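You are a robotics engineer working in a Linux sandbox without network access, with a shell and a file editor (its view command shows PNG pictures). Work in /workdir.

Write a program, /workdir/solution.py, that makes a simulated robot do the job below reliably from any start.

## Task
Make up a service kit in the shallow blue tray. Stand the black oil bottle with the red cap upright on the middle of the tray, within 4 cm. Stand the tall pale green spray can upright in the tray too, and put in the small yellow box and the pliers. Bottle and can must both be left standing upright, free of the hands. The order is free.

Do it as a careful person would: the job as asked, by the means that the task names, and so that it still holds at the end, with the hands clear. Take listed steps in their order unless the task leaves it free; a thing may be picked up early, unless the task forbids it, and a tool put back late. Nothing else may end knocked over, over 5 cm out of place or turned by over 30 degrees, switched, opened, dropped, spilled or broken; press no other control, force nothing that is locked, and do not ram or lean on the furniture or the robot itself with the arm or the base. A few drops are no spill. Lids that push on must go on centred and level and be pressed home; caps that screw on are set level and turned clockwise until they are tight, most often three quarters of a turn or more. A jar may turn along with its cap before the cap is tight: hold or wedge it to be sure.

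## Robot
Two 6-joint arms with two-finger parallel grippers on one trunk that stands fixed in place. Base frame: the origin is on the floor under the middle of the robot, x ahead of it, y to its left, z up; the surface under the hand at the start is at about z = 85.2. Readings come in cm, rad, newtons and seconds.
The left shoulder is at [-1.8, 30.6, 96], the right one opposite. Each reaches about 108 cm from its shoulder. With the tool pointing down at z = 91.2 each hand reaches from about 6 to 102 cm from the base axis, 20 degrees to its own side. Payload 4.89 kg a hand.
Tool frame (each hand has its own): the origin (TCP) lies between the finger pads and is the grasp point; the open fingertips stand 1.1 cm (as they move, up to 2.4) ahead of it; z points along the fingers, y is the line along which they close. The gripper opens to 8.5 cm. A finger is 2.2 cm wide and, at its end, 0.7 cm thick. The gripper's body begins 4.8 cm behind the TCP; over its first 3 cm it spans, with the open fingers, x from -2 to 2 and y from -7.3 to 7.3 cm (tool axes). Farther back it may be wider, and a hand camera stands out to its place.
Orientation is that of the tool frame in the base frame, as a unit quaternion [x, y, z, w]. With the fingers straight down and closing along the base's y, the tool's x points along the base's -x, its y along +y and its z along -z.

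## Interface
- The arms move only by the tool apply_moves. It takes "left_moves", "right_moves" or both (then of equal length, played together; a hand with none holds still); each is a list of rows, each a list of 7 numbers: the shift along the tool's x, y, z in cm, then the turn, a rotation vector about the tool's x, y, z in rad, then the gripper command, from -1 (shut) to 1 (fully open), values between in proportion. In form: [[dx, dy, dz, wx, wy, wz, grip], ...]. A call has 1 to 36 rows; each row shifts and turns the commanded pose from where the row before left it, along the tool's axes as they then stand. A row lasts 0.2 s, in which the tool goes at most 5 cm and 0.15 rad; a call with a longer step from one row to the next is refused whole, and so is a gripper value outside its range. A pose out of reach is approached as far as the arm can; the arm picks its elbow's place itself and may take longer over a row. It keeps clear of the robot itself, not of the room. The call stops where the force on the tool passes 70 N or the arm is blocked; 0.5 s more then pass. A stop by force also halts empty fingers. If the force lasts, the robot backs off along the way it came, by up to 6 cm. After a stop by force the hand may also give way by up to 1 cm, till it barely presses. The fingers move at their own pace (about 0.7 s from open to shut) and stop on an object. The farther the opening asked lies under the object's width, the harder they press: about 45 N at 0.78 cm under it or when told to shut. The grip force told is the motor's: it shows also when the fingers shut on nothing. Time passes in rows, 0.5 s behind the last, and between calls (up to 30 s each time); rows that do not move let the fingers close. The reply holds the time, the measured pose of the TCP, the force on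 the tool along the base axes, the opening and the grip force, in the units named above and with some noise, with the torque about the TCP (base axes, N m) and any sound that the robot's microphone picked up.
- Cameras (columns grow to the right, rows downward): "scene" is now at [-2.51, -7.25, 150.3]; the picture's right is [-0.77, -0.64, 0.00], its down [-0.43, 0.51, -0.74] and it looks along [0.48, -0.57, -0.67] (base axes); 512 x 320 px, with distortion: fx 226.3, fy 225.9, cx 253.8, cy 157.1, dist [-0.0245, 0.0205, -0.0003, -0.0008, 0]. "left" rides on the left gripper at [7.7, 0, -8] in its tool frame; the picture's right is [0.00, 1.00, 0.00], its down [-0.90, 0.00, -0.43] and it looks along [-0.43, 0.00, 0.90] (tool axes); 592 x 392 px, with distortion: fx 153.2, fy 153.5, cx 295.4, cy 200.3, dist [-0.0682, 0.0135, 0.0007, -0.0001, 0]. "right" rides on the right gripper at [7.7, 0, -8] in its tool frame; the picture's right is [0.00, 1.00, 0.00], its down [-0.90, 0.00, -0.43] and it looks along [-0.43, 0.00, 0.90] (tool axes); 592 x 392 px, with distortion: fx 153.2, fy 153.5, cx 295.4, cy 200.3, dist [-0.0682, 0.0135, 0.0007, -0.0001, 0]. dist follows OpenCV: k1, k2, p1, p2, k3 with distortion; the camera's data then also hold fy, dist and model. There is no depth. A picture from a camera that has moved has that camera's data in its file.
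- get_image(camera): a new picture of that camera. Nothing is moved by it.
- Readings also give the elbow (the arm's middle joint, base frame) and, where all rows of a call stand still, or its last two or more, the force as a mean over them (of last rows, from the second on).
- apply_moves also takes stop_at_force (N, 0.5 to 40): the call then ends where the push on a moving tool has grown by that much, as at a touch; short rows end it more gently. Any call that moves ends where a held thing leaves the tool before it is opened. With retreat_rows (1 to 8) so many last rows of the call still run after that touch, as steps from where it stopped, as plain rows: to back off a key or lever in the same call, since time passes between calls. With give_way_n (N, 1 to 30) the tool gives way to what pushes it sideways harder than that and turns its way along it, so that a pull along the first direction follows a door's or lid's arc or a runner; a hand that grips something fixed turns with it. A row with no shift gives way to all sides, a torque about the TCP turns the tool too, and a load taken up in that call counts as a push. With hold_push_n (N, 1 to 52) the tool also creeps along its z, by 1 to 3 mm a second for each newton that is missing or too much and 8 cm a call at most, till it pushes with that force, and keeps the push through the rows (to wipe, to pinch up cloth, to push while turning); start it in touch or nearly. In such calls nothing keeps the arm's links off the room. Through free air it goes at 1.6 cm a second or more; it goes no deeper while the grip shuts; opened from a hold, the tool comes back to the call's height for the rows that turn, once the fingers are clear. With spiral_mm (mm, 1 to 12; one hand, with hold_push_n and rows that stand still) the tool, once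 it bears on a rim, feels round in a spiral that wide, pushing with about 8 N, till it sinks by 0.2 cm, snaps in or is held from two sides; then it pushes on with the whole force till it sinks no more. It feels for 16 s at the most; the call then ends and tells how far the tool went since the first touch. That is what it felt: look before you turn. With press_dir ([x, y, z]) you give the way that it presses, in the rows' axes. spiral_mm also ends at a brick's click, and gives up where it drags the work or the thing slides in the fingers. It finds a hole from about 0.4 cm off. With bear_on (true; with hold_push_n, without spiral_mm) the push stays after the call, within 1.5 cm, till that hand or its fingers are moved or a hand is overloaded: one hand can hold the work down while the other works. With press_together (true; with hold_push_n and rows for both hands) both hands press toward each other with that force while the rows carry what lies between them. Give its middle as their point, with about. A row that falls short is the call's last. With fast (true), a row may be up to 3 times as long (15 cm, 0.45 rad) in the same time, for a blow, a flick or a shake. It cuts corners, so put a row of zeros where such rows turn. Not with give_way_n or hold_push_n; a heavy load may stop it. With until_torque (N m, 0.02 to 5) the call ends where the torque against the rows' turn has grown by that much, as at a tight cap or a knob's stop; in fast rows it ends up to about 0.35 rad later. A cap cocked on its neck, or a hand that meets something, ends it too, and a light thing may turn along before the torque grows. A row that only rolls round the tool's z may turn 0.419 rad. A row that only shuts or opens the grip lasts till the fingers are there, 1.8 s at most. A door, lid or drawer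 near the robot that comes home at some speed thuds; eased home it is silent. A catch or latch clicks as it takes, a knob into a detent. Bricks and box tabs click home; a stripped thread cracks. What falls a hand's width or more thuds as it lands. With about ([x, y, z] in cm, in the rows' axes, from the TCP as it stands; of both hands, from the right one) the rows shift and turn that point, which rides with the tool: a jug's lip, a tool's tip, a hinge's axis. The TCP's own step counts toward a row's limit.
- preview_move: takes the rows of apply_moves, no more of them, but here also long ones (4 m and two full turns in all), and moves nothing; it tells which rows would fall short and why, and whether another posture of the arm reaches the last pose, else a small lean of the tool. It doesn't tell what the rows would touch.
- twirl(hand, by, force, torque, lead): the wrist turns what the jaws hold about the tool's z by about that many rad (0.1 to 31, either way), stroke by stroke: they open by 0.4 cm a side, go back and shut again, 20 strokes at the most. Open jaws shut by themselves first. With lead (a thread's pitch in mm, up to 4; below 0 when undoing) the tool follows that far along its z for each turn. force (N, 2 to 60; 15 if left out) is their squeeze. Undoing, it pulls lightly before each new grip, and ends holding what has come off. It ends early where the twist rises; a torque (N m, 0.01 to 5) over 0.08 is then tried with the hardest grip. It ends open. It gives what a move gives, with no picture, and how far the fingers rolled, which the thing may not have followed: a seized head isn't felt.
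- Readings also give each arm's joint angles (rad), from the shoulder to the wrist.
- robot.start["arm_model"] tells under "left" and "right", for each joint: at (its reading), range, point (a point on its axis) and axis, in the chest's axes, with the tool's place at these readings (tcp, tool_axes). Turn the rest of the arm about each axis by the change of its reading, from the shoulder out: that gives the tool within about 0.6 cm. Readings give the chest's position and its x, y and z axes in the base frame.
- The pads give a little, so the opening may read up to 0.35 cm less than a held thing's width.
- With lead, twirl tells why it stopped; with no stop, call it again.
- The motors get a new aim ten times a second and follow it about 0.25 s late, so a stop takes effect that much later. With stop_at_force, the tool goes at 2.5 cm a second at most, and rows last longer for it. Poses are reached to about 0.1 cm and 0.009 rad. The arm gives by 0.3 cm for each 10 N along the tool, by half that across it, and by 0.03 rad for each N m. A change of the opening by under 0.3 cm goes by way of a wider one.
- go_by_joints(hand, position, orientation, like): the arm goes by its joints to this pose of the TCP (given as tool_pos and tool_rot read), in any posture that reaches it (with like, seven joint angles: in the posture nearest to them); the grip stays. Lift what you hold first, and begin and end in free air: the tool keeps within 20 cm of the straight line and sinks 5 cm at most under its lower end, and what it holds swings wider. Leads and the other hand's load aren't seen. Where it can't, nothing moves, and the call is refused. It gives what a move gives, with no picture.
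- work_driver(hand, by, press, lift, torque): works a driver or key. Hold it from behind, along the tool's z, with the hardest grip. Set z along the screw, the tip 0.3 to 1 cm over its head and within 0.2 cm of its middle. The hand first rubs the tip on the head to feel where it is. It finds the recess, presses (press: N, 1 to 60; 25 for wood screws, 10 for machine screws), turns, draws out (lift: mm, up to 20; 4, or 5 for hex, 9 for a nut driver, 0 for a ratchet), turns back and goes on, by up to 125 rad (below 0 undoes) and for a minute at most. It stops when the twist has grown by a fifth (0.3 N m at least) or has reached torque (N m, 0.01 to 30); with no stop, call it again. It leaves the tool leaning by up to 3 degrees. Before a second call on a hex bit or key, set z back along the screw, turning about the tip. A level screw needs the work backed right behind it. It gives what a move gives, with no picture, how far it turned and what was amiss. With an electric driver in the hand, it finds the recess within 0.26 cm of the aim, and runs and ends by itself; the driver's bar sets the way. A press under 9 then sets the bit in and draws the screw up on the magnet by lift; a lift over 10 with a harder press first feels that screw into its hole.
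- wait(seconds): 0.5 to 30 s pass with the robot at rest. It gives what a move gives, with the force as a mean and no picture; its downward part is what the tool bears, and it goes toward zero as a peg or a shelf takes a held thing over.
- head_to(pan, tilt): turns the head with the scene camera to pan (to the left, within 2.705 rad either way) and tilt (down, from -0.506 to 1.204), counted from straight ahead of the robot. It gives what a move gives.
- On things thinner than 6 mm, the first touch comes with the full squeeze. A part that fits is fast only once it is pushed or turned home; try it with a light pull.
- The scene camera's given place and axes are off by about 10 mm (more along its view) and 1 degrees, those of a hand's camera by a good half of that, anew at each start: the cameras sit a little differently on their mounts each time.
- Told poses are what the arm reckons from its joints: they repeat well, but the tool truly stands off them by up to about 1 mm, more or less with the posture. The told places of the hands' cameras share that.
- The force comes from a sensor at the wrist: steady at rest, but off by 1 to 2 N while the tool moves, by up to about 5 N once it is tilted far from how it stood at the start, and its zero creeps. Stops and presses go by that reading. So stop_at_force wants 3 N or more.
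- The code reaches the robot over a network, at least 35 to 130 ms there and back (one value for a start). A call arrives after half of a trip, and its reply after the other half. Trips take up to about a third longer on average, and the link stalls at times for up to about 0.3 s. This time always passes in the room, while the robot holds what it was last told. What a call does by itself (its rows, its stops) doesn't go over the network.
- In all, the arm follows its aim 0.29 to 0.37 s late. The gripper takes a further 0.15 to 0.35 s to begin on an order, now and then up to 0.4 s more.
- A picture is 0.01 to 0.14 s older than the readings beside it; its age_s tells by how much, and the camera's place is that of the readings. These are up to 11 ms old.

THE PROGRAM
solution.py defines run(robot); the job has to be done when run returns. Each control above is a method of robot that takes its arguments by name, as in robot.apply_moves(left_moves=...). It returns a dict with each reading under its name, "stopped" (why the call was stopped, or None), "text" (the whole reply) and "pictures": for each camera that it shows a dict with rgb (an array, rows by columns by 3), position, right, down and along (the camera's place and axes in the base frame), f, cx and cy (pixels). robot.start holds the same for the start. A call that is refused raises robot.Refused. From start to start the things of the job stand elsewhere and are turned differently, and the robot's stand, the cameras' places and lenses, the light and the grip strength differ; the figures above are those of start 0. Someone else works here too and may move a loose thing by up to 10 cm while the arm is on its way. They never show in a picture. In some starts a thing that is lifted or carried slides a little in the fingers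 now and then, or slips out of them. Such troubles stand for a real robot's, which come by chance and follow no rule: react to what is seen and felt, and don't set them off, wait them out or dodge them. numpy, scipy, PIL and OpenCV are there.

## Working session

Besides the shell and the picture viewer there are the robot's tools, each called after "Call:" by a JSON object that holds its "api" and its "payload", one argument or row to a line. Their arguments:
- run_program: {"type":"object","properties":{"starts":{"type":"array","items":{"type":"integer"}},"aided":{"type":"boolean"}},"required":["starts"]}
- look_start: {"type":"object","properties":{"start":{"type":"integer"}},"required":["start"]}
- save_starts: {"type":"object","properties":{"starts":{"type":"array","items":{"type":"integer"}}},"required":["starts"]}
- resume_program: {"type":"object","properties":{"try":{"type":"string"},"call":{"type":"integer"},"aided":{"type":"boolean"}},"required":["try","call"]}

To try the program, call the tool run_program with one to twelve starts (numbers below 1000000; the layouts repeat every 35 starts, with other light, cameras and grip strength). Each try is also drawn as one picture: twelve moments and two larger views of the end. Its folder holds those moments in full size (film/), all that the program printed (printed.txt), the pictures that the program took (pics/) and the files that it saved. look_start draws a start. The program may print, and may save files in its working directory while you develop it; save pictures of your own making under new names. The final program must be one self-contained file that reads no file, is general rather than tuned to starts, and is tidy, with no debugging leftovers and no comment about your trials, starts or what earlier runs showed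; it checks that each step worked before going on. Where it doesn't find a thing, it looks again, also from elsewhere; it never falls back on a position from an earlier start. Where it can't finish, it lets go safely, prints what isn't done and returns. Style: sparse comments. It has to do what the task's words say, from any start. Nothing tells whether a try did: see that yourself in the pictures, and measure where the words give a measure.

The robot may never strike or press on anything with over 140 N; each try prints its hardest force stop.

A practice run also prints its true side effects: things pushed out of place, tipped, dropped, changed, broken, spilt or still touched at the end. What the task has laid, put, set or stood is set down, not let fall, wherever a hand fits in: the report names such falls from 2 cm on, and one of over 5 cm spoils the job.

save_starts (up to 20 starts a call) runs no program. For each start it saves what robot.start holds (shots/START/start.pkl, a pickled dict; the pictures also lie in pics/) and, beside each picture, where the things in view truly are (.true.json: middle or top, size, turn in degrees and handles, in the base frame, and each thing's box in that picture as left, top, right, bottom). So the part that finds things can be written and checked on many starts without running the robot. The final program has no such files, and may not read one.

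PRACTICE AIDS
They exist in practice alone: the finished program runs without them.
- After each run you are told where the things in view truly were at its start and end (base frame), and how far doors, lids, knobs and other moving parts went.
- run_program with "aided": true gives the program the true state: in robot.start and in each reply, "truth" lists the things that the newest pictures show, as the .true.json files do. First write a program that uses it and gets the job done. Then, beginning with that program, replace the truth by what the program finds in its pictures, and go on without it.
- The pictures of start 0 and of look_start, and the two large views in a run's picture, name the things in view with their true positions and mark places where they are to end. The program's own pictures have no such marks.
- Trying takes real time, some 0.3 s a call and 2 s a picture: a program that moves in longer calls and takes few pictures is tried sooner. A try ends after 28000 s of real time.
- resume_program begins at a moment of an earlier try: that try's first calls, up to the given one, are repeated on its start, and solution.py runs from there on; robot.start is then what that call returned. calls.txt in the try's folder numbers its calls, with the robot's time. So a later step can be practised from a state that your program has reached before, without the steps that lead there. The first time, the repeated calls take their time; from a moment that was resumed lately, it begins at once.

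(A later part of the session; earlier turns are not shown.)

```bash
cd /workdir; ls runs | tail -15; cat runs/033_start205/printed.txt; cat runs/033_start205/calls.txt | cut -c1-200 | tail -45; ls runs/033_start205 runs/033_start205/pics
```

```text
032_start173
032_start180
032_start184
033_start200
033_start201
033_start202
033_start203
033_start204
033_start205
033_start206
033_start207
033_start208
033_start209
033_start210
033_start211
1 4.3 s apply_moves
2 6.2 s apply_moves
3 9.2 s apply_moves
4 9.7 s preview_move
5 11.7 s apply_moves
6 11.8 s get_image
7 13.7 s apply_moves
8 13.8 s get_image
9 15.4 s apply_moves
10 15.6 s get_image
11 18.5 s preview_move
12 24.7 s apply_moves
13 24.8 s get_image
14 26.7 s apply_moves
15 26.8 s get_image
16 28.5 s apply_moves
17 28.6 s get_image
18 32.0 s preview_move
19 35.2 s apply_moves
20 35.3 s get_image
21 37.2 s apply_moves
22 37.3 s get_image
23 39.0 s apply_moves
24 39.1 s get_image
25 46.1 s preview_move
26 50.1 s apply_moves
27 50.2 s get_image
28 52.1 s apply_moves
29 52.2 s get_image
30 53.8 s apply_moves
31 53.9 s get_image
32 60.8 s preview_move
33 68.3 s apply_moves
34 68.5 s get_image
35 70.3 s apply_moves
36 70.4 s get_image
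37 72.1 s apply_moves
38 72.2 s get_image
runs/033_start205:
calls.txt
film
film.png
pics
printed.txt
solution.py

runs/033_start205/pics:
000_left.json
000_left.png
000_right.json
000_right.png
000_scene.json
000_scene.png
008_right.json
008_right.png
010_right.json
010_right.png
012_right.json
012_right.png
017_right.json
017_right.png
019_right.json
019_right.png
021_right.json
021_right.png
025_right.json
025_right.png
028_right.json
028_right.png
030_right.json
030_right.png
034_right.json
034_right.png
037_right.json
037_right.png
039_right.json
039_right.png
044_right.json
044_right.png
046_right.json
046_right.png
048_right.json
048_right.png
```

```bash
cd /workdir; wc -l src/*.py; cat src/a_head.py src/b_arm.py src/c_camera.py
```

```text
   96 src/a_head.py
  125 src/b_arm.py
  196 src/c_camera.py
  281 src/d_find.py
   70 src/d_map.py
  210 src/e_room.py
  234 src/f_plan.py
  474 src/g_job.py
 1686 total
"""Make up a service kit: oil bottle, spray can, yellow box and pliers go into the blue tray.

Lengths are in cm, angles in rad, in the robot's base frame. A thing's own frame has its origin
in the middle of its foot and z up.
"""
import copy
import itertools
import re
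from collections import namedtuple

import cv2
import numpy as np
from scipy import ndimage, optimize
from scipy.spatial.transform import Rotation

BENCH = 85.2
TRAY_FLOOR = BENCH + 0.4
FULL_OPEN = 8.5
MOST_ROWS = 36
UP = np.array([0.0, 0.0, 1.0])
HANDS = ("left", "right")

Pose = namedtuple("Pose", "p R")


def unit(v):
    v = np.asarray(v, float)
    return v / (np.linalg.norm(v, axis=-1, keepdims=True) + 1e-12)


def turn(vector):
    vector = np.asarray(vector, float)
    return Rotation.from_rotvec(vector.reshape(-1, 3)).as_matrix().reshape(vector.shape[:-1] + (3, 3))


def turn_z(angle):
    return turn(np.multiply.outer(angle, UP))


def turn_between(R0, R1):
    return Rotation.from_matrix(R1 @ R0.T).as_rotvec()


def upright_turn(axis):
    return unit(np.cross(axis, UP)) * np.arccos(np.clip(axis[2], -1, 1))


def heading(R):
    return np.arctan2(R[1, 0] - R[0, 1], R[0, 0] + R[1, 1])


def wrap(angle, period=2 * np.pi):
    return (angle + period / 2) % period - period / 2


def apply(pose, points):
    return pose.p[..., None, :] + points @ np.swapaxes(pose.R, -1, -2)


def compose(a, b):
    return Pose(a.p + (a.R @ b.p[..., None])[..., 0], a.R @ b.R)


def invert(pose):
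    R = np.swapaxes(pose.R, -1, -2)
    return Pose(-(R @ pose.p[..., None])[..., 0], R)


def shifted(pose, by):
    return Pose(pose.p + by, pose.R)


def nth(poses, index):
    return Pose(poses.p[index], poses.R[index])


def stack(poses):
    return Pose(np.array([q.p for q in poses]), np.array([q.R for q in poses]))


def join(paths):
    return Pose(np.concatenate([q.p for q in paths]), np.concatenate([q.R for q in paths]))


def standing(x, y, yaw=0.0, z=BENCH):
    return Pose(np.array([x, y, z], float), turn_z(yaw))


def tool_axes(yaw, lean=0.0):
    """Fingers down with the camera toward yaw, then leaning about the line along which they close."""
    return turn_z(yaw) @ np.diag([1.0, -1.0, -1.0]) @ turn([0.0, lean, 0.0])


def lean_of(R):
    return np.arccos(np.clip(R[..., 2, 2], -1, 1))


# ---------------------------------------------------------------- the robot's shape

class Arm:
    """Closed-form kinematics in the elbow-up posture, and the links as balls."""

    UPPER, FORE, SIDE, LINK, TOOL = 42.5, 39.2, 13.4, 10.0, 24.2
    LOW = np.array([-2.85, -1.55, 0.22, -1.05, 0.45, -2.93])
    HIGH = np.array([2.85, 1.85, 2.80, 4.65, 2.70, 2.93])
    RADII = np.repeat([9.3, 8.0, 6.4, 5.6, 5.2], [5, 2, 8, 3, 3])

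    def __init__(self, hand, start):
        model = start["arm_model"][hand]
        self.base = np.add(model["point"][0], start["chest position"])
        self.mirror = np.array([1.0, -1.0 if hand == "left" else 1.0, 1.0])

    def shoulder(self, angles):
        return self.base + 13.8 * np.c_[-np.sin(angles), np.cos(angles), 0 * angles] * self.mirror

    def raised(self, tool, rise):
        """The pose that much higher, drawn in toward the shoulder if it would be out of reach."""
        inward = unit((self.base - tool.p + self.TOOL * tool.R[:, 2]) * [1, 1, 0])
        options = Pose(tool.p + rise * (UP + np.outer(np.arange(0, 1.3, 0.1), inward)), np.tile(tool.R, (13, 1, 1)))
        return nth(options, np.argmax(self.solve(options)[0][:, 2] > self.LOW[2] + 0.05))

    def solve(self, tool):
        """Joint angles, whether they are within reach, and the middles of the links' balls."""
        x, z = tool.R[..., 0] * self.mirror, tool.R[..., 2] * self.mirror
        wrist = (tool.p - self.base) * self.mirror - self.TOOL * z
        radius = np.hypot(wrist[..., 0], wrist[..., 1])
        q1 = np.arctan2(wrist[..., 1], wrist[..., 0]) - np.arcsin(self.SIDE / np.maximum(radius, self.SIDE))
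        out = np.stack([np.cos(q1), np.sin(q1), 0 * q1], -1)
        side = np.cross(UP, out)

        def along(angle):
            return np.sin(angle)[..., None] * out + np.cos(angle)[..., None] * UP

        q5 = np.arccos(np.clip((z * side).sum(-1), -1, 1))
        pitch = np.arctan2((z * out).sum(-1), z[..., 2]) % (2 * np.pi) - np.pi / 2
        link = along(pitch)
        far, high = ((wrist - self.LINK * link) * out).sum(-1), (wrist - self.LINK * link)[..., 2]
        bend = (far ** 2 + high ** 2 - self.UPPER ** 2 - self.FORE ** 2) / (2 * self.UPPER * self.FORE)
        q3 = np.arccos(np.clip(bend, -1, 1))
        q2 = np.arctan2(far, high) - np.arctan2(self.FORE * np.sin(q3), self.UPPER + self.FORE * np.cos(q3))
        q6 = np.arctan2((np.cross(-link, x) * z).sum(-1), (-link * x).sum(-1))
        q = np.stack([q1, q2, q3, q2 + q3 + np.pi / 2 - pitch, q5, q6], -1)
        ok = (radius > self.SIDE + 3) & np.all((q > self.LOW) & (q < self.HIGH), -1)

        upper, fore = self.UPPER * along(q2), self.FORE * along(q2 + q3)
        balls = [13.8 * side + t * upper for t in np.linspace(0, 1, 5)]
        balls += [upper + 0.7 * side, upper + 0.7 * side + 0.12 * fore]
        balls += [upper + 0.7 * side + t * fore for t in np.linspace(0.25, 1, 8)]
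        balls += [upper + fore + s * side for s in (5.0, 9.5, 13.4)]
        balls += [wrist - 5 * link, wrist, wrist - 2 * z]
        return q, ok, self.base + np.stack(balls, -2) * self.mirror


def finger_reach(opening):
    return np.sqrt(5.7 ** 2 - (opening / 2 - 0.6) ** 2) - 3.3


FINGER_BALLS = 12


def hand_balls(opening, camera):
    """Rows of x, y, z, radius in the tool frame; the pads come first."""
    half, tip = opening / 2, finger_reach(opening)
    balls = [(x, s * (half + 0.5), tip - back, 0.62) for back in (0.62, 1.7, 2.8) for s in (-1, 1) for x in (-0.5, 0.5)]
    for s in (-1, 1):
        knuckle, top = np.array([s * (half + 2.1), tip - 5.3]), np.array([s * 6.1, -6.2 - 0.27 * opening])
        balls += [(0, s * (half + 0.9), tip - 4.3, 1.3), (0, *knuckle, 1.4), (0, *(knuckle + top) / 2, 1.4), (0, *top, 1.5)]
        balls += [(x, s * y, z, r) for x in (-0.8, 0.8) for y, z, r in ((1.1, -6.05, 1.25), (0.6 * half + 0.9, tip - 6.4, 1.2))]
    balls += [(0, 0, -11.6, 4.4), (0, 0, -15.5, 4.5), (0, 0, -19.5, 4.5), (0, 2, -9, 2.4), (0, -2, -9, 2.4), (-4, 0, -10.3, 2.4)]
    balls += [(*(camera + [0.5, 0, -1.1]), 2.1), (*(camera * [0.6, 0.6, 1] + [0, 0, -2.6]), 1.4)]
    return np.array(balls, float)


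# ---------------------------------------------------------------- the things' shapes

def ring(half_x, half_y, corner, z, n=24):
    a = (np.arange(n) + 0.5) * 2 * np.pi / n
    return np.c_[np.sign(np.cos(a)) * (half_x - corner) + corner * np.cos(a),
                 np.sign(np.sin(a)) * (half_y - corner) + corner * np.sin(a), np.full(n, z)]


def drum(radius, low, high):
    return np.concatenate([ring(radius, radius, radius, z) for z in (low, high)])


# blocks: middle x, half length, half width, corner radius, bottom, top
BLOCKS = {
    "bottle": [(0, 5.9, 2.95, 1.2, 0, 16.2), (0, 4.6, 2.6, 1.5, 16, 17.9), (0, 3.0, 2.0, 1.5, 17.5, 19.4), (0, 2, 2, 2, 19, 22.6)],
    "can": [(0, 3.3, 3.3, 3.3, 0, 19.2), (0, 2.5, 2.5, 2.5, 19, 20.6), (0, 1.5, 1.5, 1.5, 20, 23.7)],
    "box": [(0, 1.5, 1.5, 0, 0, 8.5)],
    "pliers": [(-6.3, 4.2, 3.1, 1.0, 0, 1.2), (1.1, 3.4, 1.1, 1.0, 0, 1.2)],
}
BALLS = {
    "bottle": [(x, 0, z, 3.0) for x in (-3, 0, 3) for z in (3, 6.5, 10, 13.5)] + [(0, 0, 17, 2.8), (0, 0, 21, 2)]
    + [(x, y, 0.8, 0.8) for x in (-5, 0, 5) for y in (-2.1, 2.1)],
    "can": [(0, 0, z, 3.3) for z in (3.3, 6.5, 9.7, 12.9, 16.1)] + [(0, 0, 21.7, 2)]
    + [(*p, 0.8) for p in ring(2.5, 2.5, 2.5, 0.8, 8)],
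    "box": [(0, 0, z, 1.8) for z in (1.8, 4.2, 6.8)] + [(x, y, 0.5, 0.5) for x in (-0.9, 0.9) for y in (-0.9, 0.9)],
    "pliers": [(x, y, 0.6, 0.6) for x, y in ((-9.9, 3), (-8.3, 3), (-6.6, 2.7), (-4.8, 2.1), (-8.4, -1.9), (-6.3, -1.8), (-4, -1.7),
                                             (-2.3, 0), (0, 0.5), (0, -0.5), (2, 0), (3.9, 0))],
}
BALLS = {name: np.array(rows, float) for name, rows in BALLS.items()}
TRAY_HALF, TRAY_HEIGHT, TRAY_CORNER = (20.0, 12.5), 3.8, 2.8


def outline_distance(x, y, half_x, half_y, corner):
    dx, dy = np.abs(x) - half_x + corner, np.abs(y) - half_y + corner
    return np.hypot(np.maximum(dx, 0), np.maximum(dy, 0)) + np.minimum(np.maximum(dx, dy), 0) - corner


def prism_distance(across, upward):
    return np.hypot(np.maximum(across, 0), np.maximum(upward, 0)) + np.minimum(np.maximum(across, upward), 0)


def distance_to(name, pose, points):
    x, y, z = np.moveaxis((points - pose.p) @ pose.R, -1, 0)
    if name == "tray":
        return prism_distance(np.abs(outline_distance(x, y, *TRAY_HALF, TRAY_CORNER) + 0.9) - 0.9, z - TRAY_HEIGHT)
    return np.min([prism_distance(outline_distance(x - mid, y, hx, hy, corner), np.maximum(low - z, z - high))
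                   for mid, hx, hy, corner, low, high in BLOCKS[name]], 0)


# ---------------------------------------------------------------- cameras

class Camera:
    """A camera's told place on its hand, and the correction found for it."""

    def __init__(self, picture, tool=None):
        self.fix = np.zeros(6)
        self.calibrated, self.gains = False, []
        self.mount = None if tool is None else compose(invert(tool), told_pose(picture))
        self.matrix = np.array([[picture["f"], 0, picture["cx"]], [0, picture["fy"], picture["cy"]], [0, 0, 1.0]])
        self.dist = np.array(picture["dist"], float)
        rows, columns = picture["rgb"].shape[:2]
        self.rays = self.unproject(np.dstack(np.meshgrid(np.arange(columns), np.arange(rows))))

    def unproject(self, pixels):
        pixels = np.asarray(pixels, float)
        flat = cv2.undistortPointsIter(pixels.reshape(-1, 1, 2), self.matrix, self.dist, None, None, (3, 40, 1e-7))
        return np.concatenate([flat.reshape(pixels.shape), np.ones(pixels.shape[:-1] + (1,))], -1)

    def project(self, local):
        depth = np.maximum(local[..., 2], 0.05 * np.linalg.norm(local, axis=-1) + 1e-6)
        x, y = local[..., 0] / depth, local[..., 1] / depth
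        k1, k2, p1, p2, k3 = self.dist
        r2 = x * x + y * y
        k = 1 + r2 * (k1 + r2 * (k2 + r2 * k3))
        u, v = x * k + 2 * p1 * x * y + p2 * (r2 + 2 * x * x), y * k + p1 * (r2 + 2 * y * y) + 2 * p2 * x * y
        return np.clip(np.stack([u, v], -1) * np.diag(self.matrix)[:2] + self.matrix[:2, 2], -9999, 9999)

    def correction(self, fix=None):
        fix = self.fix if fix is None else fix
        return Pose(fix[:3], turn(fix[3:]))


def told_pose(picture):
    R = np.array([picture["right"], picture["down"], picture["along"]], float).T
    return Pose(np.array(picture["position"], float), Rotation.from_matrix(R).as_matrix())


def white_gains(image):
    """The gains that take out the colour cast that the dark greys show."""
    top, low = image.max(2), image.min(2)
    dark = (top < 60) & (top < 1.4 * low + 4)
    grey = np.median(image[dark], 0) + 2 if dark.sum() > 500 else np.ones(3)
    return np.float32(np.clip(grey.mean() / grey, 0.85, 1.18))


def glaring_yellow(rgb):
    """Overexposed yellow. A patch that has gone all white counts if its fringe is yellow."""
    level = rgb[..., :2].min(2).astype(int)
    clipped, tinted = level > 243, level - rgb[..., 2] > 14
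    labels, count = ndimage.label(clipped & ~tinted)
    around = ndimage.grey_dilation(labels, 5) * (labels == 0)
    votes = np.bincount(around.ravel(), tinted.ravel() - 0.6, count + 1)
    return np.where(labels > 0, votes[labels] > 0, clipped)


def colour_masks(r, g, b):
    pale_yellow = (g - b > 0.25) & (np.abs(r - g + 0.02) < 0.04) & (g > np.log(190))
    return {
        "blue": (b - r > 0.27) & (g - r > 0.25 * (b - r)) & (g - r < 0.62 * (b - r)) & (b - r < 1.0) & (b > np.log(80)),
        "red": (r - g > 0.3) & (np.abs(g - b) < 0.3 * (r - g)) & (r > np.log(np.where(r - g > 0.65, 50, 90))),
        "yellow": (g - b > 0.4) & (np.abs(r - g) < 0.22 * (g - b)) & (g > np.log(55)) | pale_yellow,
        "green": (g - r > 0.04) & (g - b > 0.05) & (g - r < 0.35) & (g > np.log(85)),
        "purple": (r - g > 0.13) & (b - g > 0.15) & (np.abs(r - b) < 0.3) & (b > np.log(45)),
    }


class View:
    def __init__(self, camera, picture, opening=None):
        self.camera, self.opening = camera, opening
        self.rgb = np.ascontiguousarray(picture["rgb"])
        self.told = told_pose(picture)
        image = cv2.GaussianBlur(self.rgb.astype(np.float32), (0, 0), 0.7)
        if not camera.calibrated:
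            camera.gains.append(white_gains(image))
        self.logs = np.log(image * np.median(camera.gains, 0) + 10)
        self.masks = colour_masks(*np.moveaxis(self.logs, 2, 0))
        self.masks["yellow"] |= glaring_yellow(self.rgb)
        self.update()

    def update(self):
        self.pose = compose(self.told, self.camera.correction())
        self.free = np.ones(self.rgb.shape[:2], bool)
        if self.camera.mount is not None:
            self.tool = compose(self.told, invert(self.camera.mount))
            balls = hand_balls(self.opening, self.camera.mount.p)[:-2]
            self.free = ~self.covered(apply(self.tool, balls[:, :3]), balls[:, 3] + (0.2 if self.camera.calibrated else 0.8))
        self.inner = cv2.erode(self.free.view(np.uint8), np.ones((5, 5)), borderValue=0) > 0
        self.patches = {colour: cv2.connectedComponentsWithStats(np.uint8(mask & self.free), ltype=cv2.CV_16U)[1:]
                        for colour, mask in self.masks.items()}

    def local(self, points):
        return (points - self.pose.p) @ self.pose.R

    def project(self, points):
        return self.camera.project(self.local(points))

    def on_level(self, pixels, z):
        rays = self.camera.unproject(pixels) @ self.pose.R.T
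        return self.pose.p + rays * ((z - self.pose.p[2]) / np.minimum(rays[..., 2], -1e-3))[..., None]

    def covered(self, points, radii):
        """The pixels that show any of these balls."""
        rays, mask = unit(self.camera.rays[::2, ::2]), False
        for middle, radius in zip(self.local(points), radii):
            far = np.linalg.norm(middle)
            if far > radius:
                mask = mask | (rays @ middle > np.sqrt(far ** 2 - radius ** 2))
        return cv2.resize(np.uint8(mask), self.rgb.shape[1::-1], interpolation=cv2.INTER_NEAREST) > 0

    def sample(self, image, points):
        """The image's values at these points, and whether they are in sight."""
        at = np.atleast_3d(self.project(points).reshape(points.shape[0], -1, 2)).astype(np.float32)
        values = cv2.remap(image, at, None, cv2.INTER_LINEAR, borderMode=cv2.BORDER_REPLICATE)
        seen = cv2.remap(self.free.view(np.uint8), at, None, cv2.INTER_NEAREST) > 0
        return values.reshape(points.shape[:-1] + image.shape[2:]), seen.reshape(points.shape[:-1])

    def silhouette(self, points):
        """The pixels within the convex outline of these points."""
        mask = np.zeros(self.rgb.shape[:2], np.uint8)
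        local = self.local(points)
        local = local[local[:, 2] > 0.15 * np.linalg.norm(local, axis=1)]
        if len(local) > 2:
            hull = cv2.convexHull(np.float32(local[:, :2] / local[:, 2:]))[:, 0]
            edge = np.linspace(hull, np.roll(hull, -1, 0), 8, axis=1).reshape(-1, 2)
            cv2.fillPoly(mask, [np.int32(self.camera.project(np.c_[edge, np.ones(len(edge))]) * 8)], 1, shift=3)
        return mask > 0


def level_grid(middle, half, step, z):
    a = np.arange(-half, half, step)
    return np.stack(np.meshgrid(middle[0] + a, middle[1] + a, [z], indexing="ij"), -1)[:, :, 0]


def log_grey(view):
    return np.log(cv2.GaussianBlur(view.rgb.astype(np.float32).mean(2), (0, 0), 0.6) + 12)


def matched_pixels(views, middle, step=0.25):
    """Corners matched between each pair of views, after laying the views onto the bench."""
    grid = level_grid(middle, 50, step, BENCH + 0.5)
    flat = []
    for view in views:
        image, seen = view.sample(log_grey(view), grid)
        image = np.uint8(np.clip(128 + 150 * (image - cv2.GaussianBlur(image, (0, 0), 6)), 0, 255))
        steep = unit(view.pose.p - grid)[..., 2] > 0.5
        flat.append((image, cv2.erode(np.uint8(seen & steep), np.ones((21, 21)))))
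    flow = dict(winSize=(21, 21), maxLevel=2, criteria=(3, 30, 0.01))
    for i, j in itertools.combinations(range(len(views)), 2):
        (a, free_a), (b, free_b) = flat[i], flat[j]
        corners = cv2.goodFeaturesToTrack(a, 150, 0.01, 9, mask=free_a & free_b, blockSize=9)
        if corners is None:
            continue
        there, found, _ = cv2.calcOpticalFlowPyrLK(a, b, corners, None, **flow)
        back, _, _ = cv2.calcOpticalFlowPyrLK(b, a, there, None, **flow)
        good = (found[:, 0] > 0) & (np.linalg.norm(back - corners, axis=2)[:, 0] < 0.4)
        for k in np.flatnonzero(good):
            patches = [cv2.getRectSubPix(image, (17, 17), tuple(map(float, at[k, 0]))) for image, at in ((a, corners), (b, there))]
            good[k] = cv2.matchTemplate(*patches, cv2.TM_CCOEFF_NORMED)[0, 0] > 0.8
        if good.sum() > 3:
            yield i, j, *(views[n].local(grid[0, 0] + np.c_[at[good, 0, ::-1] * step, np.zeros(good.sum())])
                          for n, at in ((i, corners), (j, there)))


def calibrate(camera, views, middle):
    """Finds how the camera truly sits on the hand, from views with the hand turned in different ways."""
    for _ in range(3):
        pairs = list(matched_pixels(views, middle))
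        if sum(len(pair[2]) for pair in pairs) < 50:
            return

        def on_bench(fix):
            """For each match: how far apart its two rays meet the bench, and how that would change with its height."""
            poses = [compose(view.told, camera.correction(fix)) for view in views]
            apart, slant = [], []
            for i, j, a, b in pairs:
                a, b = a @ poses[i].R.T, b @ poses[j].R.T
                a, b = a / a[:, 2:], b / b[:, 2:]
                apart.append(poses[i].p - poses[j].p + a * (BENCH + 0.1 - poses[i].p[2]) - b * (BENCH + 0.1 - poses[j].p[2]))
                slant.append(a - b)
            return np.concatenate(apart), np.concatenate(slant)

        slant = on_bench(camera.fix)[1]
        along = unit(slant) / np.hypot(0.12, 0.25 * np.linalg.norm(slant, axis=1, keepdims=True))
        across = np.cross(UP, unit(slant)) / 0.12

        def misses(fix):
            apart = on_bench(fix)[0]
            return np.r_[fix / np.repeat([0.6, 0.01], 3), (apart * along).sum(1), (apart * across).sum(1)]

        for scale in (4.0, 1.0):
            camera.fix = optimize.least_squares(misses, camera.fix, loss="cauchy", f_scale=scale, x_scale="jac").x
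        camera.calibrated = True
        for view in views:
            view.update()
```

```bash
cd /workdir; cat src/d_find.py src/d_map.py
```

```text
# ---------------------------------------------------------------- finding things

def dense(outline, n=4):
    return np.linspace(outline, np.roll(outline, -1, 0), n, endpoint=False, axis=1).reshape(-1, outline.shape[-1])


# the convex, coloured parts by which a thing is known
PARTS = {
    "tray": [("blue", np.r_[dense(ring(*TRAY_HALF, TRAY_CORNER, TRAY_HEIGHT - 0.2)), dense(ring(19.2, 11.7, 2.4, 0.1))])],
    "bottle": [("red", drum(1.97, 20.4, 22.6))],
    "can": [("purple", drum(1.33, 21.4, 23.4)), ("green", drum(3.15, 0.3, 18.7))],
    "box": [("yellow", np.array(list(itertools.product((-1.4, 1.4), (-1.4, 1.4), (0, 8.5)))))],
}
CAN_TOP = np.r_[drum(3.2, 18.3, 19.0), drum(1.4, 21.0, 23.6)]
UPRIGHT = standing(0, 0, z=0)
FALLEN = {name: [Pose(half * np.sin(tilt) * UP, turn([tilt, 0, 0])) for tilt in tilts]
          for name, half, tilts in (("bottle", 2.9, (1.57, 1.45, 1.3, 1.1, 0.85)), ("can", 3.25, (1.57, 1.4)), ("box", 1.4, (1.57,)))}
FALLEN["bottle"].append(standing(0, 0, z=TRAY_HEIGHT))
CAP = np.array([0, 0, 21.5])
SLACK = {"tray": 0.5, "bottle": 0.2, "can": 0.2, "box": 0.2}

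Sighting = namedtuple("Sighting", "pose score")


def is_upright(pose):
    return lean_of(pose.R) < 0.5


def lowest_point(name, pose):
    return (apply(pose, BALLS[name][:, :3])[..., 2] - BALLS[name][:, 3]).min(-1)


def main_spot(name, pose):
    """The middle of the thing's largest coloured part."""
    return apply(pose, PARTS[name][-1][1]).mean(0)


def patch_at(view, colour, points):
    """The colour patch that lies where these points show, and the pixels that they should fill."""
    labels, stats, _ = view.patches[colour]
    shape = view.silhouette(points) & view.free
    overlap = np.bincount(labels[shape], minlength=len(stats))
    mine = overlap > 0.3 * np.minimum(stats[:, 4], shape.sum())
    mine[0] = False
    return mine[labels], shape


def edge_rays(view, patch):
    """Rays to the patch's convex edge, without the stretches where the hand or the picture's border cuts it."""
    contours = cv2.findContours(patch.view(np.uint8), cv2.RETR_EXTERNAL, cv2.CHAIN_APPROX_NONE)[0]
    if not contours:
        return np.zeros((0, 3))
    x, y = np.concatenate(contours)[:, 0].T
    rays = unit(view.camera.rays[y, x])
    on_edge = (outside_by(rays, rays) > -2.0 / view.camera.matrix[0, 0]) & view.inner[y, x]
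    return rays[on_edge][::max(1, on_edge.sum() // 50)]


def outside_by(rays, points):
    """The angle by which each ray passes outside the points' convex outline."""
    ahead = points[:, 2] > 0.15 * np.linalg.norm(points, axis=1)
    points = points[ahead] if ahead.sum() > 5 else points
    flat = np.c_[points[:, :2] / np.maximum(points[:, 2:], 0.1 * np.linalg.norm(points, axis=1, keepdims=True)), np.ones(len(points))]
    hull = flat[cv2.convexHull(np.float32(flat[:, :2]), returnPoints=False)[:, 0]]
    return (rays @ unit(np.cross(np.roll(hull, -1, 0), hull)).T).max(1)


def agreement(name, pose, view, combine=np.mean):
    """How well the picture shows the thing at this pose, and what share of it is in sight."""
    scores, shares = [], []
    for colour, points in PARTS[name]:
        points = apply(pose, points)
        patch, shape = patch_at(view, colour, points)
        if colour == "green":
            shape &= patch | ~(view.silhouette(apply(pose, CAN_TOP)) | view.masks["purple"])
        if shape.sum() > 12:
            scores.append((patch & shape).sum() / (patch | shape).sum())
        shares.append(view.sample(view.logs, points)[1].mean() * (shape.sum() > 12))
    return (combine(scores) if scores else 0.0), np.mean(shares)


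def edge_match(name, pose, view):
    """How well the patch's edge lies on the thing's outline. What falls short of it may be hidden, and doesn't count."""
    colour, points = PARTS[name][0]
    points = apply(pose, points)
    rays, local = edge_rays(view, patch_at(view, colour, points)[0]), view.local(points)
    misses = (outside_by(rays, local) - 0.005) * np.linalg.norm(local.mean(0))
    hits = 3 + (np.abs(misses) < 0.7).sum()
    return hits / (hits + 4 * (misses > 1.0).sum())


def displacement(name, one, other):
    """How far the thing's outline has moved between two poses."""
    points = PARTS[name][-1][1]
    return np.linalg.norm(apply(one, points)[:, None] - apply(other, points), axis=-1).min(1).max()


ON_LEVEL, ANY_WAY = np.eye(6)[[0, 1, 5]], np.eye(6)


def fit(name, pose, views, rounds=2, ways=ON_LEVEL, about=None, trust=0.02):
    """Moves the thing in these ways (rows of shift and turn) till its outlines lie on the patches' edges."""
    for scale in SLACK[name] * np.array([6.0, 2.0, 1.0])[-rounds:]:
        edges = [(view, points, edge_rays(view, patch_at(view, colour, apply(pose, points))[0]))
                 for view in views for colour, points in PARTS[name]]
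        edges = [edge for edge in edges if len(edge[2]) > 5]
        middle = apply(pose, PARTS[name][0][1]).mean(0) if about is None else about

        def moved(by):
            by = by[1:] @ ways
            R = turn(by[3:] / 10)
            return Pose(middle + by[:3] + R @ (pose.p - middle), R @ pose.R)

        def misses(by):
            out, there, blur = [trust * by[1:], 0.3 * by[:1]], moved(by), 0.005 + 0.005 * by[0]
            for view, points, rays in edges:
                local = view.local(apply(there, points))
                out.append((outside_by(rays, local) - blur) * np.linalg.norm(local.mean(0)))
            return np.concatenate(out)

        pose = moved(optimize.least_squares(misses, np.zeros(1 + len(ways)), loss="cauchy", f_scale=scale,
                                            jac=slopes(misses), max_nfev=12, ftol=1e-3).x)
    return pose


def slopes(function, step=0.02):
    return lambda x: (np.array([function(x + d) for d in step * np.eye(len(x))]) - function(x)).T / step


def guesses(name, view, rest, level):
    """A pose for each patch that has about the size of one of the thing's parts."""
    for colour, points in PARTS[name]:
        middle = apply(rest, points).mean(0)
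        _, stats, centres = view.patches[colour]
        for area, centre in zip(stats[1:, 4], centres[1:]):
            if area < 10:
                continue
            spot = view.on_level(centre, level(BENCH * UP) + middle[2])
            if np.linalg.norm(spot - view.pose.p) > 160:
                continue
            options = []
            for yaw in np.arange(12) * np.pi / 6:
                pose = compose(standing(*(spot - turn_z(yaw) @ middle)[:2], yaw, level(spot)), rest)
                shape = view.silhouette(apply(pose, points)) & view.free
                if not 0.2 < area / (shape.sum() + 1) < 2.2:
                    break
                options.append((agreement(name, pose, view)[0], yaw, pose))
                if is_upright(rest) and (name in ("bottle", "can") or yaw > 2.5):
                    break
            if options:
                yield max(options)[2]


def sightings(name, view, level, where, fallen):
    for rest in [UPRIGHT] + (FALLEN.get(name, []) if fallen else []):
        for pose in guesses(name, view, rest, level):
            if where(main_spot(name, pose)):
                pose = fit(name, pose, [view], rounds=3)
                score, share = agreement(name, pose, view)
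                if score > 0.4 and share > 0.3 and where(main_spot(name, pose)):
                    yield pose


def locate(name, views, level, where, fallen=False):
    """The pose that the views agree on best, or None."""
    found = [pose for view in views for pose in sightings(name, view, level, where, fallen)]
    if not found:
        return None
    table = np.array([[agreement(name, pose, view) for view in views] for pose in found])
    best = np.argmax(((table[..., 0] ** 2 - 0.1) * table[..., 1]).sum(1))
    backers = [view for view, (score, share) in zip(views, table[best]) if score > 0.3 and share > 0.2]
    on_foot = is_upright(found[best]) and found[best].p[2] < BENCH + 1
    pose = fit(name, found[best], backers, ways=ON_LEVEL if on_foot or len(backers) < 2 else ANY_WAY)
    log("backers", name, len(backers), table[best, :, 0])
    scores = np.array([agreement(name, pose, view) for view in views])
    return Sighting(turned_bottle(pose, views) if name == "bottle" else pose, (scores[:, 0] * scores[:, 1]).sum())


def turned_bottle(pose, views):
    """Turns the bottle about its cap till its pale labels and black sides are where the pictures show them."""
    pairs = []
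    for side, half, low, high in ((1, 4.5, 2.5, 11.3), (-1, 4.7, 6.2, 15.3)):
        edges = [(x, z, 0, out) for x in np.linspace(-3.6, 3.6, 5) for z, out in ((low, -1.0), (high, 1.0))]
        edges += [(s * half, z, s * 0.5, 0) for s in (-1, 1) for z in np.linspace(low + 1, high - 1, 4)]
        pairs += [[(x - dx, side * 2.7, z - dz), (x + dx, side * 2.7, z + dz), (0, side, 0)] for x, z, dx, dz in edges]
    on, off, normals = np.array(pairs).transpose(1, 0, 2)
    black = np.array([(s * x, y, z) for s in (-1, 1) for x, z in ((4.9, 15), (3.8, 17)) for y in (-1.7, 0, 1.7)])
    cap, tilts = pose.p + pose.R @ CAP, np.eye(3)[None]
    if cap[2] < BENCH + 19:
        tilts = np.array([turn([tilt, 0, 0]) @ turn_z(roll) for tilt in np.arange(0.45, 1.8, 0.07) for roll in np.arange(4) * np.pi / 2])
        tilts = tilts[np.argsort(np.abs(lowest_point("bottle", Pose(cap - tilts @ CAP, tilts)) - BENCH - 1.5))[:16]]
    R = (turn_z(np.arange(120) * np.pi / 60) @ tilts[:, None]).reshape(-1, 3, 3)
    poses = Pose(cap - R @ CAP, R)
    on, off, black, normals = apply(poses, on), apply(poses, off), apply(poses, black), normals @ np.swapaxes(poses.R, 1, 2)
    total = np.zeros(len(R))
    for view in views:
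        (pale, seen), (dark, seen_too), (body, seen_body) = (view.sample(view.logs, points) for points in (on, off, black))
        facing = np.clip((unit(view.pose.p - on) * normals).sum(-1) * 5, 0, 1) * seen * seen_too
        total += (facing * np.clip(pale[..., 0] - dark[..., 0], -0.3, 0.8)).sum(1)
        total -= (seen_body * np.clip(body.max(-1) - np.log(70), 0, 0.4)).sum(1)
    log("labels", total.max() / len(views), np.sort(total.reshape(-1, 120).max(0))[[-1, -10, -20]])
    return nth(poses, np.argmax(ndimage.gaussian_filter1d(total.reshape(-1, 120), 1.0, mode="wrap")))


SLEEVES = [np.array([[-4.8, 2.1], [-5.7, 2.45], [-6.6, 2.7], [-7.5, 2.9], [-8.4, 3.05], [-9.2, 3.05], [-10, 2.95]]),
           np.c_[np.linspace(-3.8, -8.5, 7), np.linspace(-1.7, -1.9, 7)]]
HEAD = np.array([(x, y) for x in (-0.6, 0.3, 1.2, 2.1) for y in (-0.6, 0, 0.6)] + [(3, 0), (3.8, 0)])
HEAD_FLANKS = np.array([(x, y) for x in (-0.6, 0.7, 2, 3.3) for y in (-1.7, 1.7)] + [(5.2, 0), (-2, 0)])
OVERTURNED = Pose(1.2 * UP, turn([np.pi, 0, 0]))


def stencils(spread):
    """For each sleeve and the head: the map to look in, points on it and points beside it."""
    out = []
    for sleeve, angle in zip(SLEEVES, (-spread / 2, spread / 2)):
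        R = turn_z(angle)[:2, :2]
        out.append((0, sleeve @ R.T, np.r_[sleeve + [0, 1.2], sleeve - [0, 1.2]] @ R.T))
    return out + [(1, HEAD, HEAD_FLANKS)]


def pliers_maps(views, grid, in_tray):
    """How much each cell stands out from its ground like a blue sleeve and like the steel head."""
    maps = []
    for view in views:
        logs, seen = view.sample(view.logs, grid)
        blue, light = logs[..., 2] - logs[..., 0], logs.mean(-1)
        blue, light = (a - cv2.medianBlur(np.uint8(np.clip(a * 60 + shift, 0, 255)), 17) / 60 + shift / 60
                       for a, shift in ((blue, 100), (light, -100)))
        pair = np.clip(np.where(in_tray, [-light, -blue], [blue, light]) / 0.35, 0, 1)
        maps.append(np.ma.masked_array(pair, [~seen | (unit(view.pose.p - grid)[..., 2] < 0.45)] * 2))
    return np.float32(np.ma.median(np.ma.stack(maps), 0).filled(0))


def locate_pliers(views, level, middle, half, step=0.3):
    grid = level_grid(middle, half + 12, step, BENCH)
    grid[..., 2] = level(grid) + 0.7
    maps = pliers_maps(views, grid, grid[..., 2] > BENCH + 0.9)
    rough = np.array([cv2.GaussianBlur(layer, (0, 0), 0.8) for layer in maps])

    def score(sample, yaw, side, spread):
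        R = turn_z(yaw)[:2, :2] * [1, side] / step
        one, other, head = (sample(layer, on @ R.T) - sample(layer, off @ R.T) for layer, on, off in stencils(spread))
        return np.minimum(one, other) + 0.25 * (one + other) + 0.5 * head - 0.2 * abs(spread)

    pad = int(12 / step)
    size = len(grid) - 2 * pad

    def everywhere(layer, offsets):
        return sum(rough[layer, i:i + size, j:j + size] for i, j in pad + np.rint(offsets).astype(int)) / len(offsets)

    peaks = []
    for yaw, side, spread in itertools.product(np.arange(60) * np.pi / 30, (1, -1), (0, 0.22, 0.44)):
        scores = score(everywhere, yaw, side, spread)
        peaks.append((scores.max(), *(pad + np.array(np.unravel_index(scores.argmax(), scores.shape))), yaw * 20, spread * 10, side))

    def polish(start, side):
        def cost(x):
            return -score(lambda layer, at: ndimage.map_coordinates(maps[layer], (x[:2] + at).T, order=1).mean(),
                          x[2] / 20, side, np.clip(x[3] / 10, 0, 0.56))
        best = optimize.minimize(cost, start, method="Nelder-Mead",
                                 options=dict(initial_simplex=start + np.eye(5, 4), xatol=0.05, fatol=0.002))
        return (-best.fun, *best.x[:3], side)

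    value, i, j, yaw, side = max(polish(np.array(peak[1:5]), peak[5]) for peak in sorted(peaks)[-5:])
    spot = grid[0, 0] + [i * step, j * step, 0]
    return Sighting(compose(standing(*spot[:2], yaw / 20, level(spot)), UPRIGHT if side > 0 else OVERTURNED), value)


def slip_of(name, pose, view):
    """The way in which the held thing shows to have slid down from this pose, and the box to have swung; or None."""
    middle = apply(pose, np.array([MIDDLE[name]]))[0]
    swings = turn(np.outer((0, -0.2, 0.2, -0.38, 0.38) if name == "box" else [0], view.tool.R[:, 1]))
    slips = [[Pose(middle - R @ middle - drop * UP, R) for drop in np.arange(0, 4.1, 0.25)] for R in swings]
    scores = np.array([[agreement(name, compose(slip, pose), view)[0] for slip in row] for row in slips])
    scores[0, :2] += 0.04
    scores[1:] -= 0.11
    swing, drop = np.unravel_index(scores.argmax(), scores.shape)
    log("slide", name, swing, drop / 4, scores.max(), scores[0, :2].max())
    return slips[swing][drop] if scores.max() > 0.35 and (swing or drop > 1) else None


# ---------------------------------------------------------------- everything else on the bench

BASELINE = 6.0


def stereo_ranges(main, other, rays, focal=150.0, search=80):
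    """The range along each of the main view's rays; NaN where the two views don't match."""
    x = unit(other.pose.p - main.pose.p)
    y = unit(np.cross(main.pose.R[:, 2], x))
    R = np.c_[x, y, np.cross(x, y)]
    local = rays @ R
    at = local[..., :2] / local[..., 2:] * focal
    low, high = np.maximum(at.min((0, 1)), -340) - [search, 0], np.minimum(at.max((0, 1)), 340)
    u, v = np.meshgrid(np.arange(low[0], high[0]), np.arange(low[1], high[1]))
    plane = np.dstack([u, v, np.full(u.shape, focal)]) @ R.T
    (a, seen_a), (b, seen_b) = (view.sample(np.uint8(np.clip((view.logs - 2.9) * 95, 0, 255)), view.pose.p + plane)
                                for view in (main, other))
    matcher = cv2.StereoSGBM_create(0, search, 5, P1=600, P2=2400, disp12MaxDiff=1, preFilterCap=31, uniquenessRatio=10,
                                    speckleWindowSize=60, speckleRange=1, mode=cv2.STEREO_SGBM_MODE_HH4)
    shift = matcher.compute(a, b).astype(np.float32) / 16
    columns = np.clip(np.arange(shift.shape[1]) - np.rint(shift).astype(int), 0, shift.shape[1] - 1)
    shift[~seen_a | ~np.take_along_axis(seen_b, columns, 1) | (shift < 2)] = np.nan
    shift = cv2.remap(shift, np.float32(at - low), None, cv2.INTER_NEAREST, borderValue=np.nan)
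    return focal * np.linalg.norm(other.pose.p - main.pose.p) / shift / local[..., 2]


class Clutter:
    """A height map, in 1 cm cells, of what is neither the robot nor a thing of the job."""

    def __init__(self, middle, half=65, top=42):
        self.origin = np.array([middle[0] - half, middle[1] - half, BENCH - 3])
        self.cells = self.origin + np.moveaxis(np.mgrid[:2 * half, :2 * half, :top], 0, -1)
        self.solid, self.empty = np.zeros((2,) + self.cells.shape[:3], np.float32)

    def add(self, station, is_known):
        """Takes in a station's views: cells vote solid just behind the surface seen, and empty before it."""
        main = station[-1]
        rays = unit(main.camera.rays) @ main.pose.R.T
        one, other = (stereo_ranges(main, view, rays) for view in station[:-1])
        ranges = np.where(np.abs(1 / one - 1 / other) < 0.007 / BASELINE, (one + other) / 2, np.nan)
        valid = np.isfinite(ranges)
        known = np.zeros(ranges.shape, np.float32)
        known[valid] = is_known(main.pose.p + rays[valid] * ranges[valid, None])
        at = np.float32(main.project(self.cells).reshape(len(self.cells), -1, 2))
        ranges, known = (cv2.remap(np.float32(image), at, None, cv2.INTER_NEAREST, borderValue=np.nan).reshape(self.solid.shape)
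                         for image in (ranges, known))
        far = np.linalg.norm(self.cells - main.pose.p, axis=-1)
        weight = np.minimum(45 / far, 1.2) ** 2
        self.solid += weight * ((far > ranges - 0.5) & (far < ranges + 2.5) & (known == 0))
        self.empty += weight * (far < ranges - 0.7)

    def settle(self, things_distance):
        solid = (self.solid > 0.9) & (self.solid > self.empty)
        self.bench = self.cells[:, :, 0, :2][ndimage.binary_opening(solid[:, :, 1:5].any(2), np.ones((5, 5)))]
        solid[solid] = things_distance(self.cells[solid]) > 1.5
        solid[:, :, :6] = False
        labels = ndimage.label(solid)[0]
        solid &= np.bincount(labels.ravel())[labels] > 40
        steps = np.arange(solid.shape[2])
        self.heights = ndimage.grey_closing(ndimage.median_filter((solid * steps).max(2), 3), 3)
        under = (steps <= self.heights[..., None]) & (self.heights > 0)[..., None]
        under[0, 0, 0] = True
        self.field = np.float32(ndimage.distance_transform_edt(~under) - ndimage.distance_transform_edt(under) + under - 0.5)

    def distance(self, points):
        at = points - self.origin
        within = np.clip(at, 0, np.array(self.field.shape) - 1)
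        return ndimage.map_coordinates(self.field, np.moveaxis(within, -1, 0), order=1) + np.linalg.norm(at - within, axis=-1)
```

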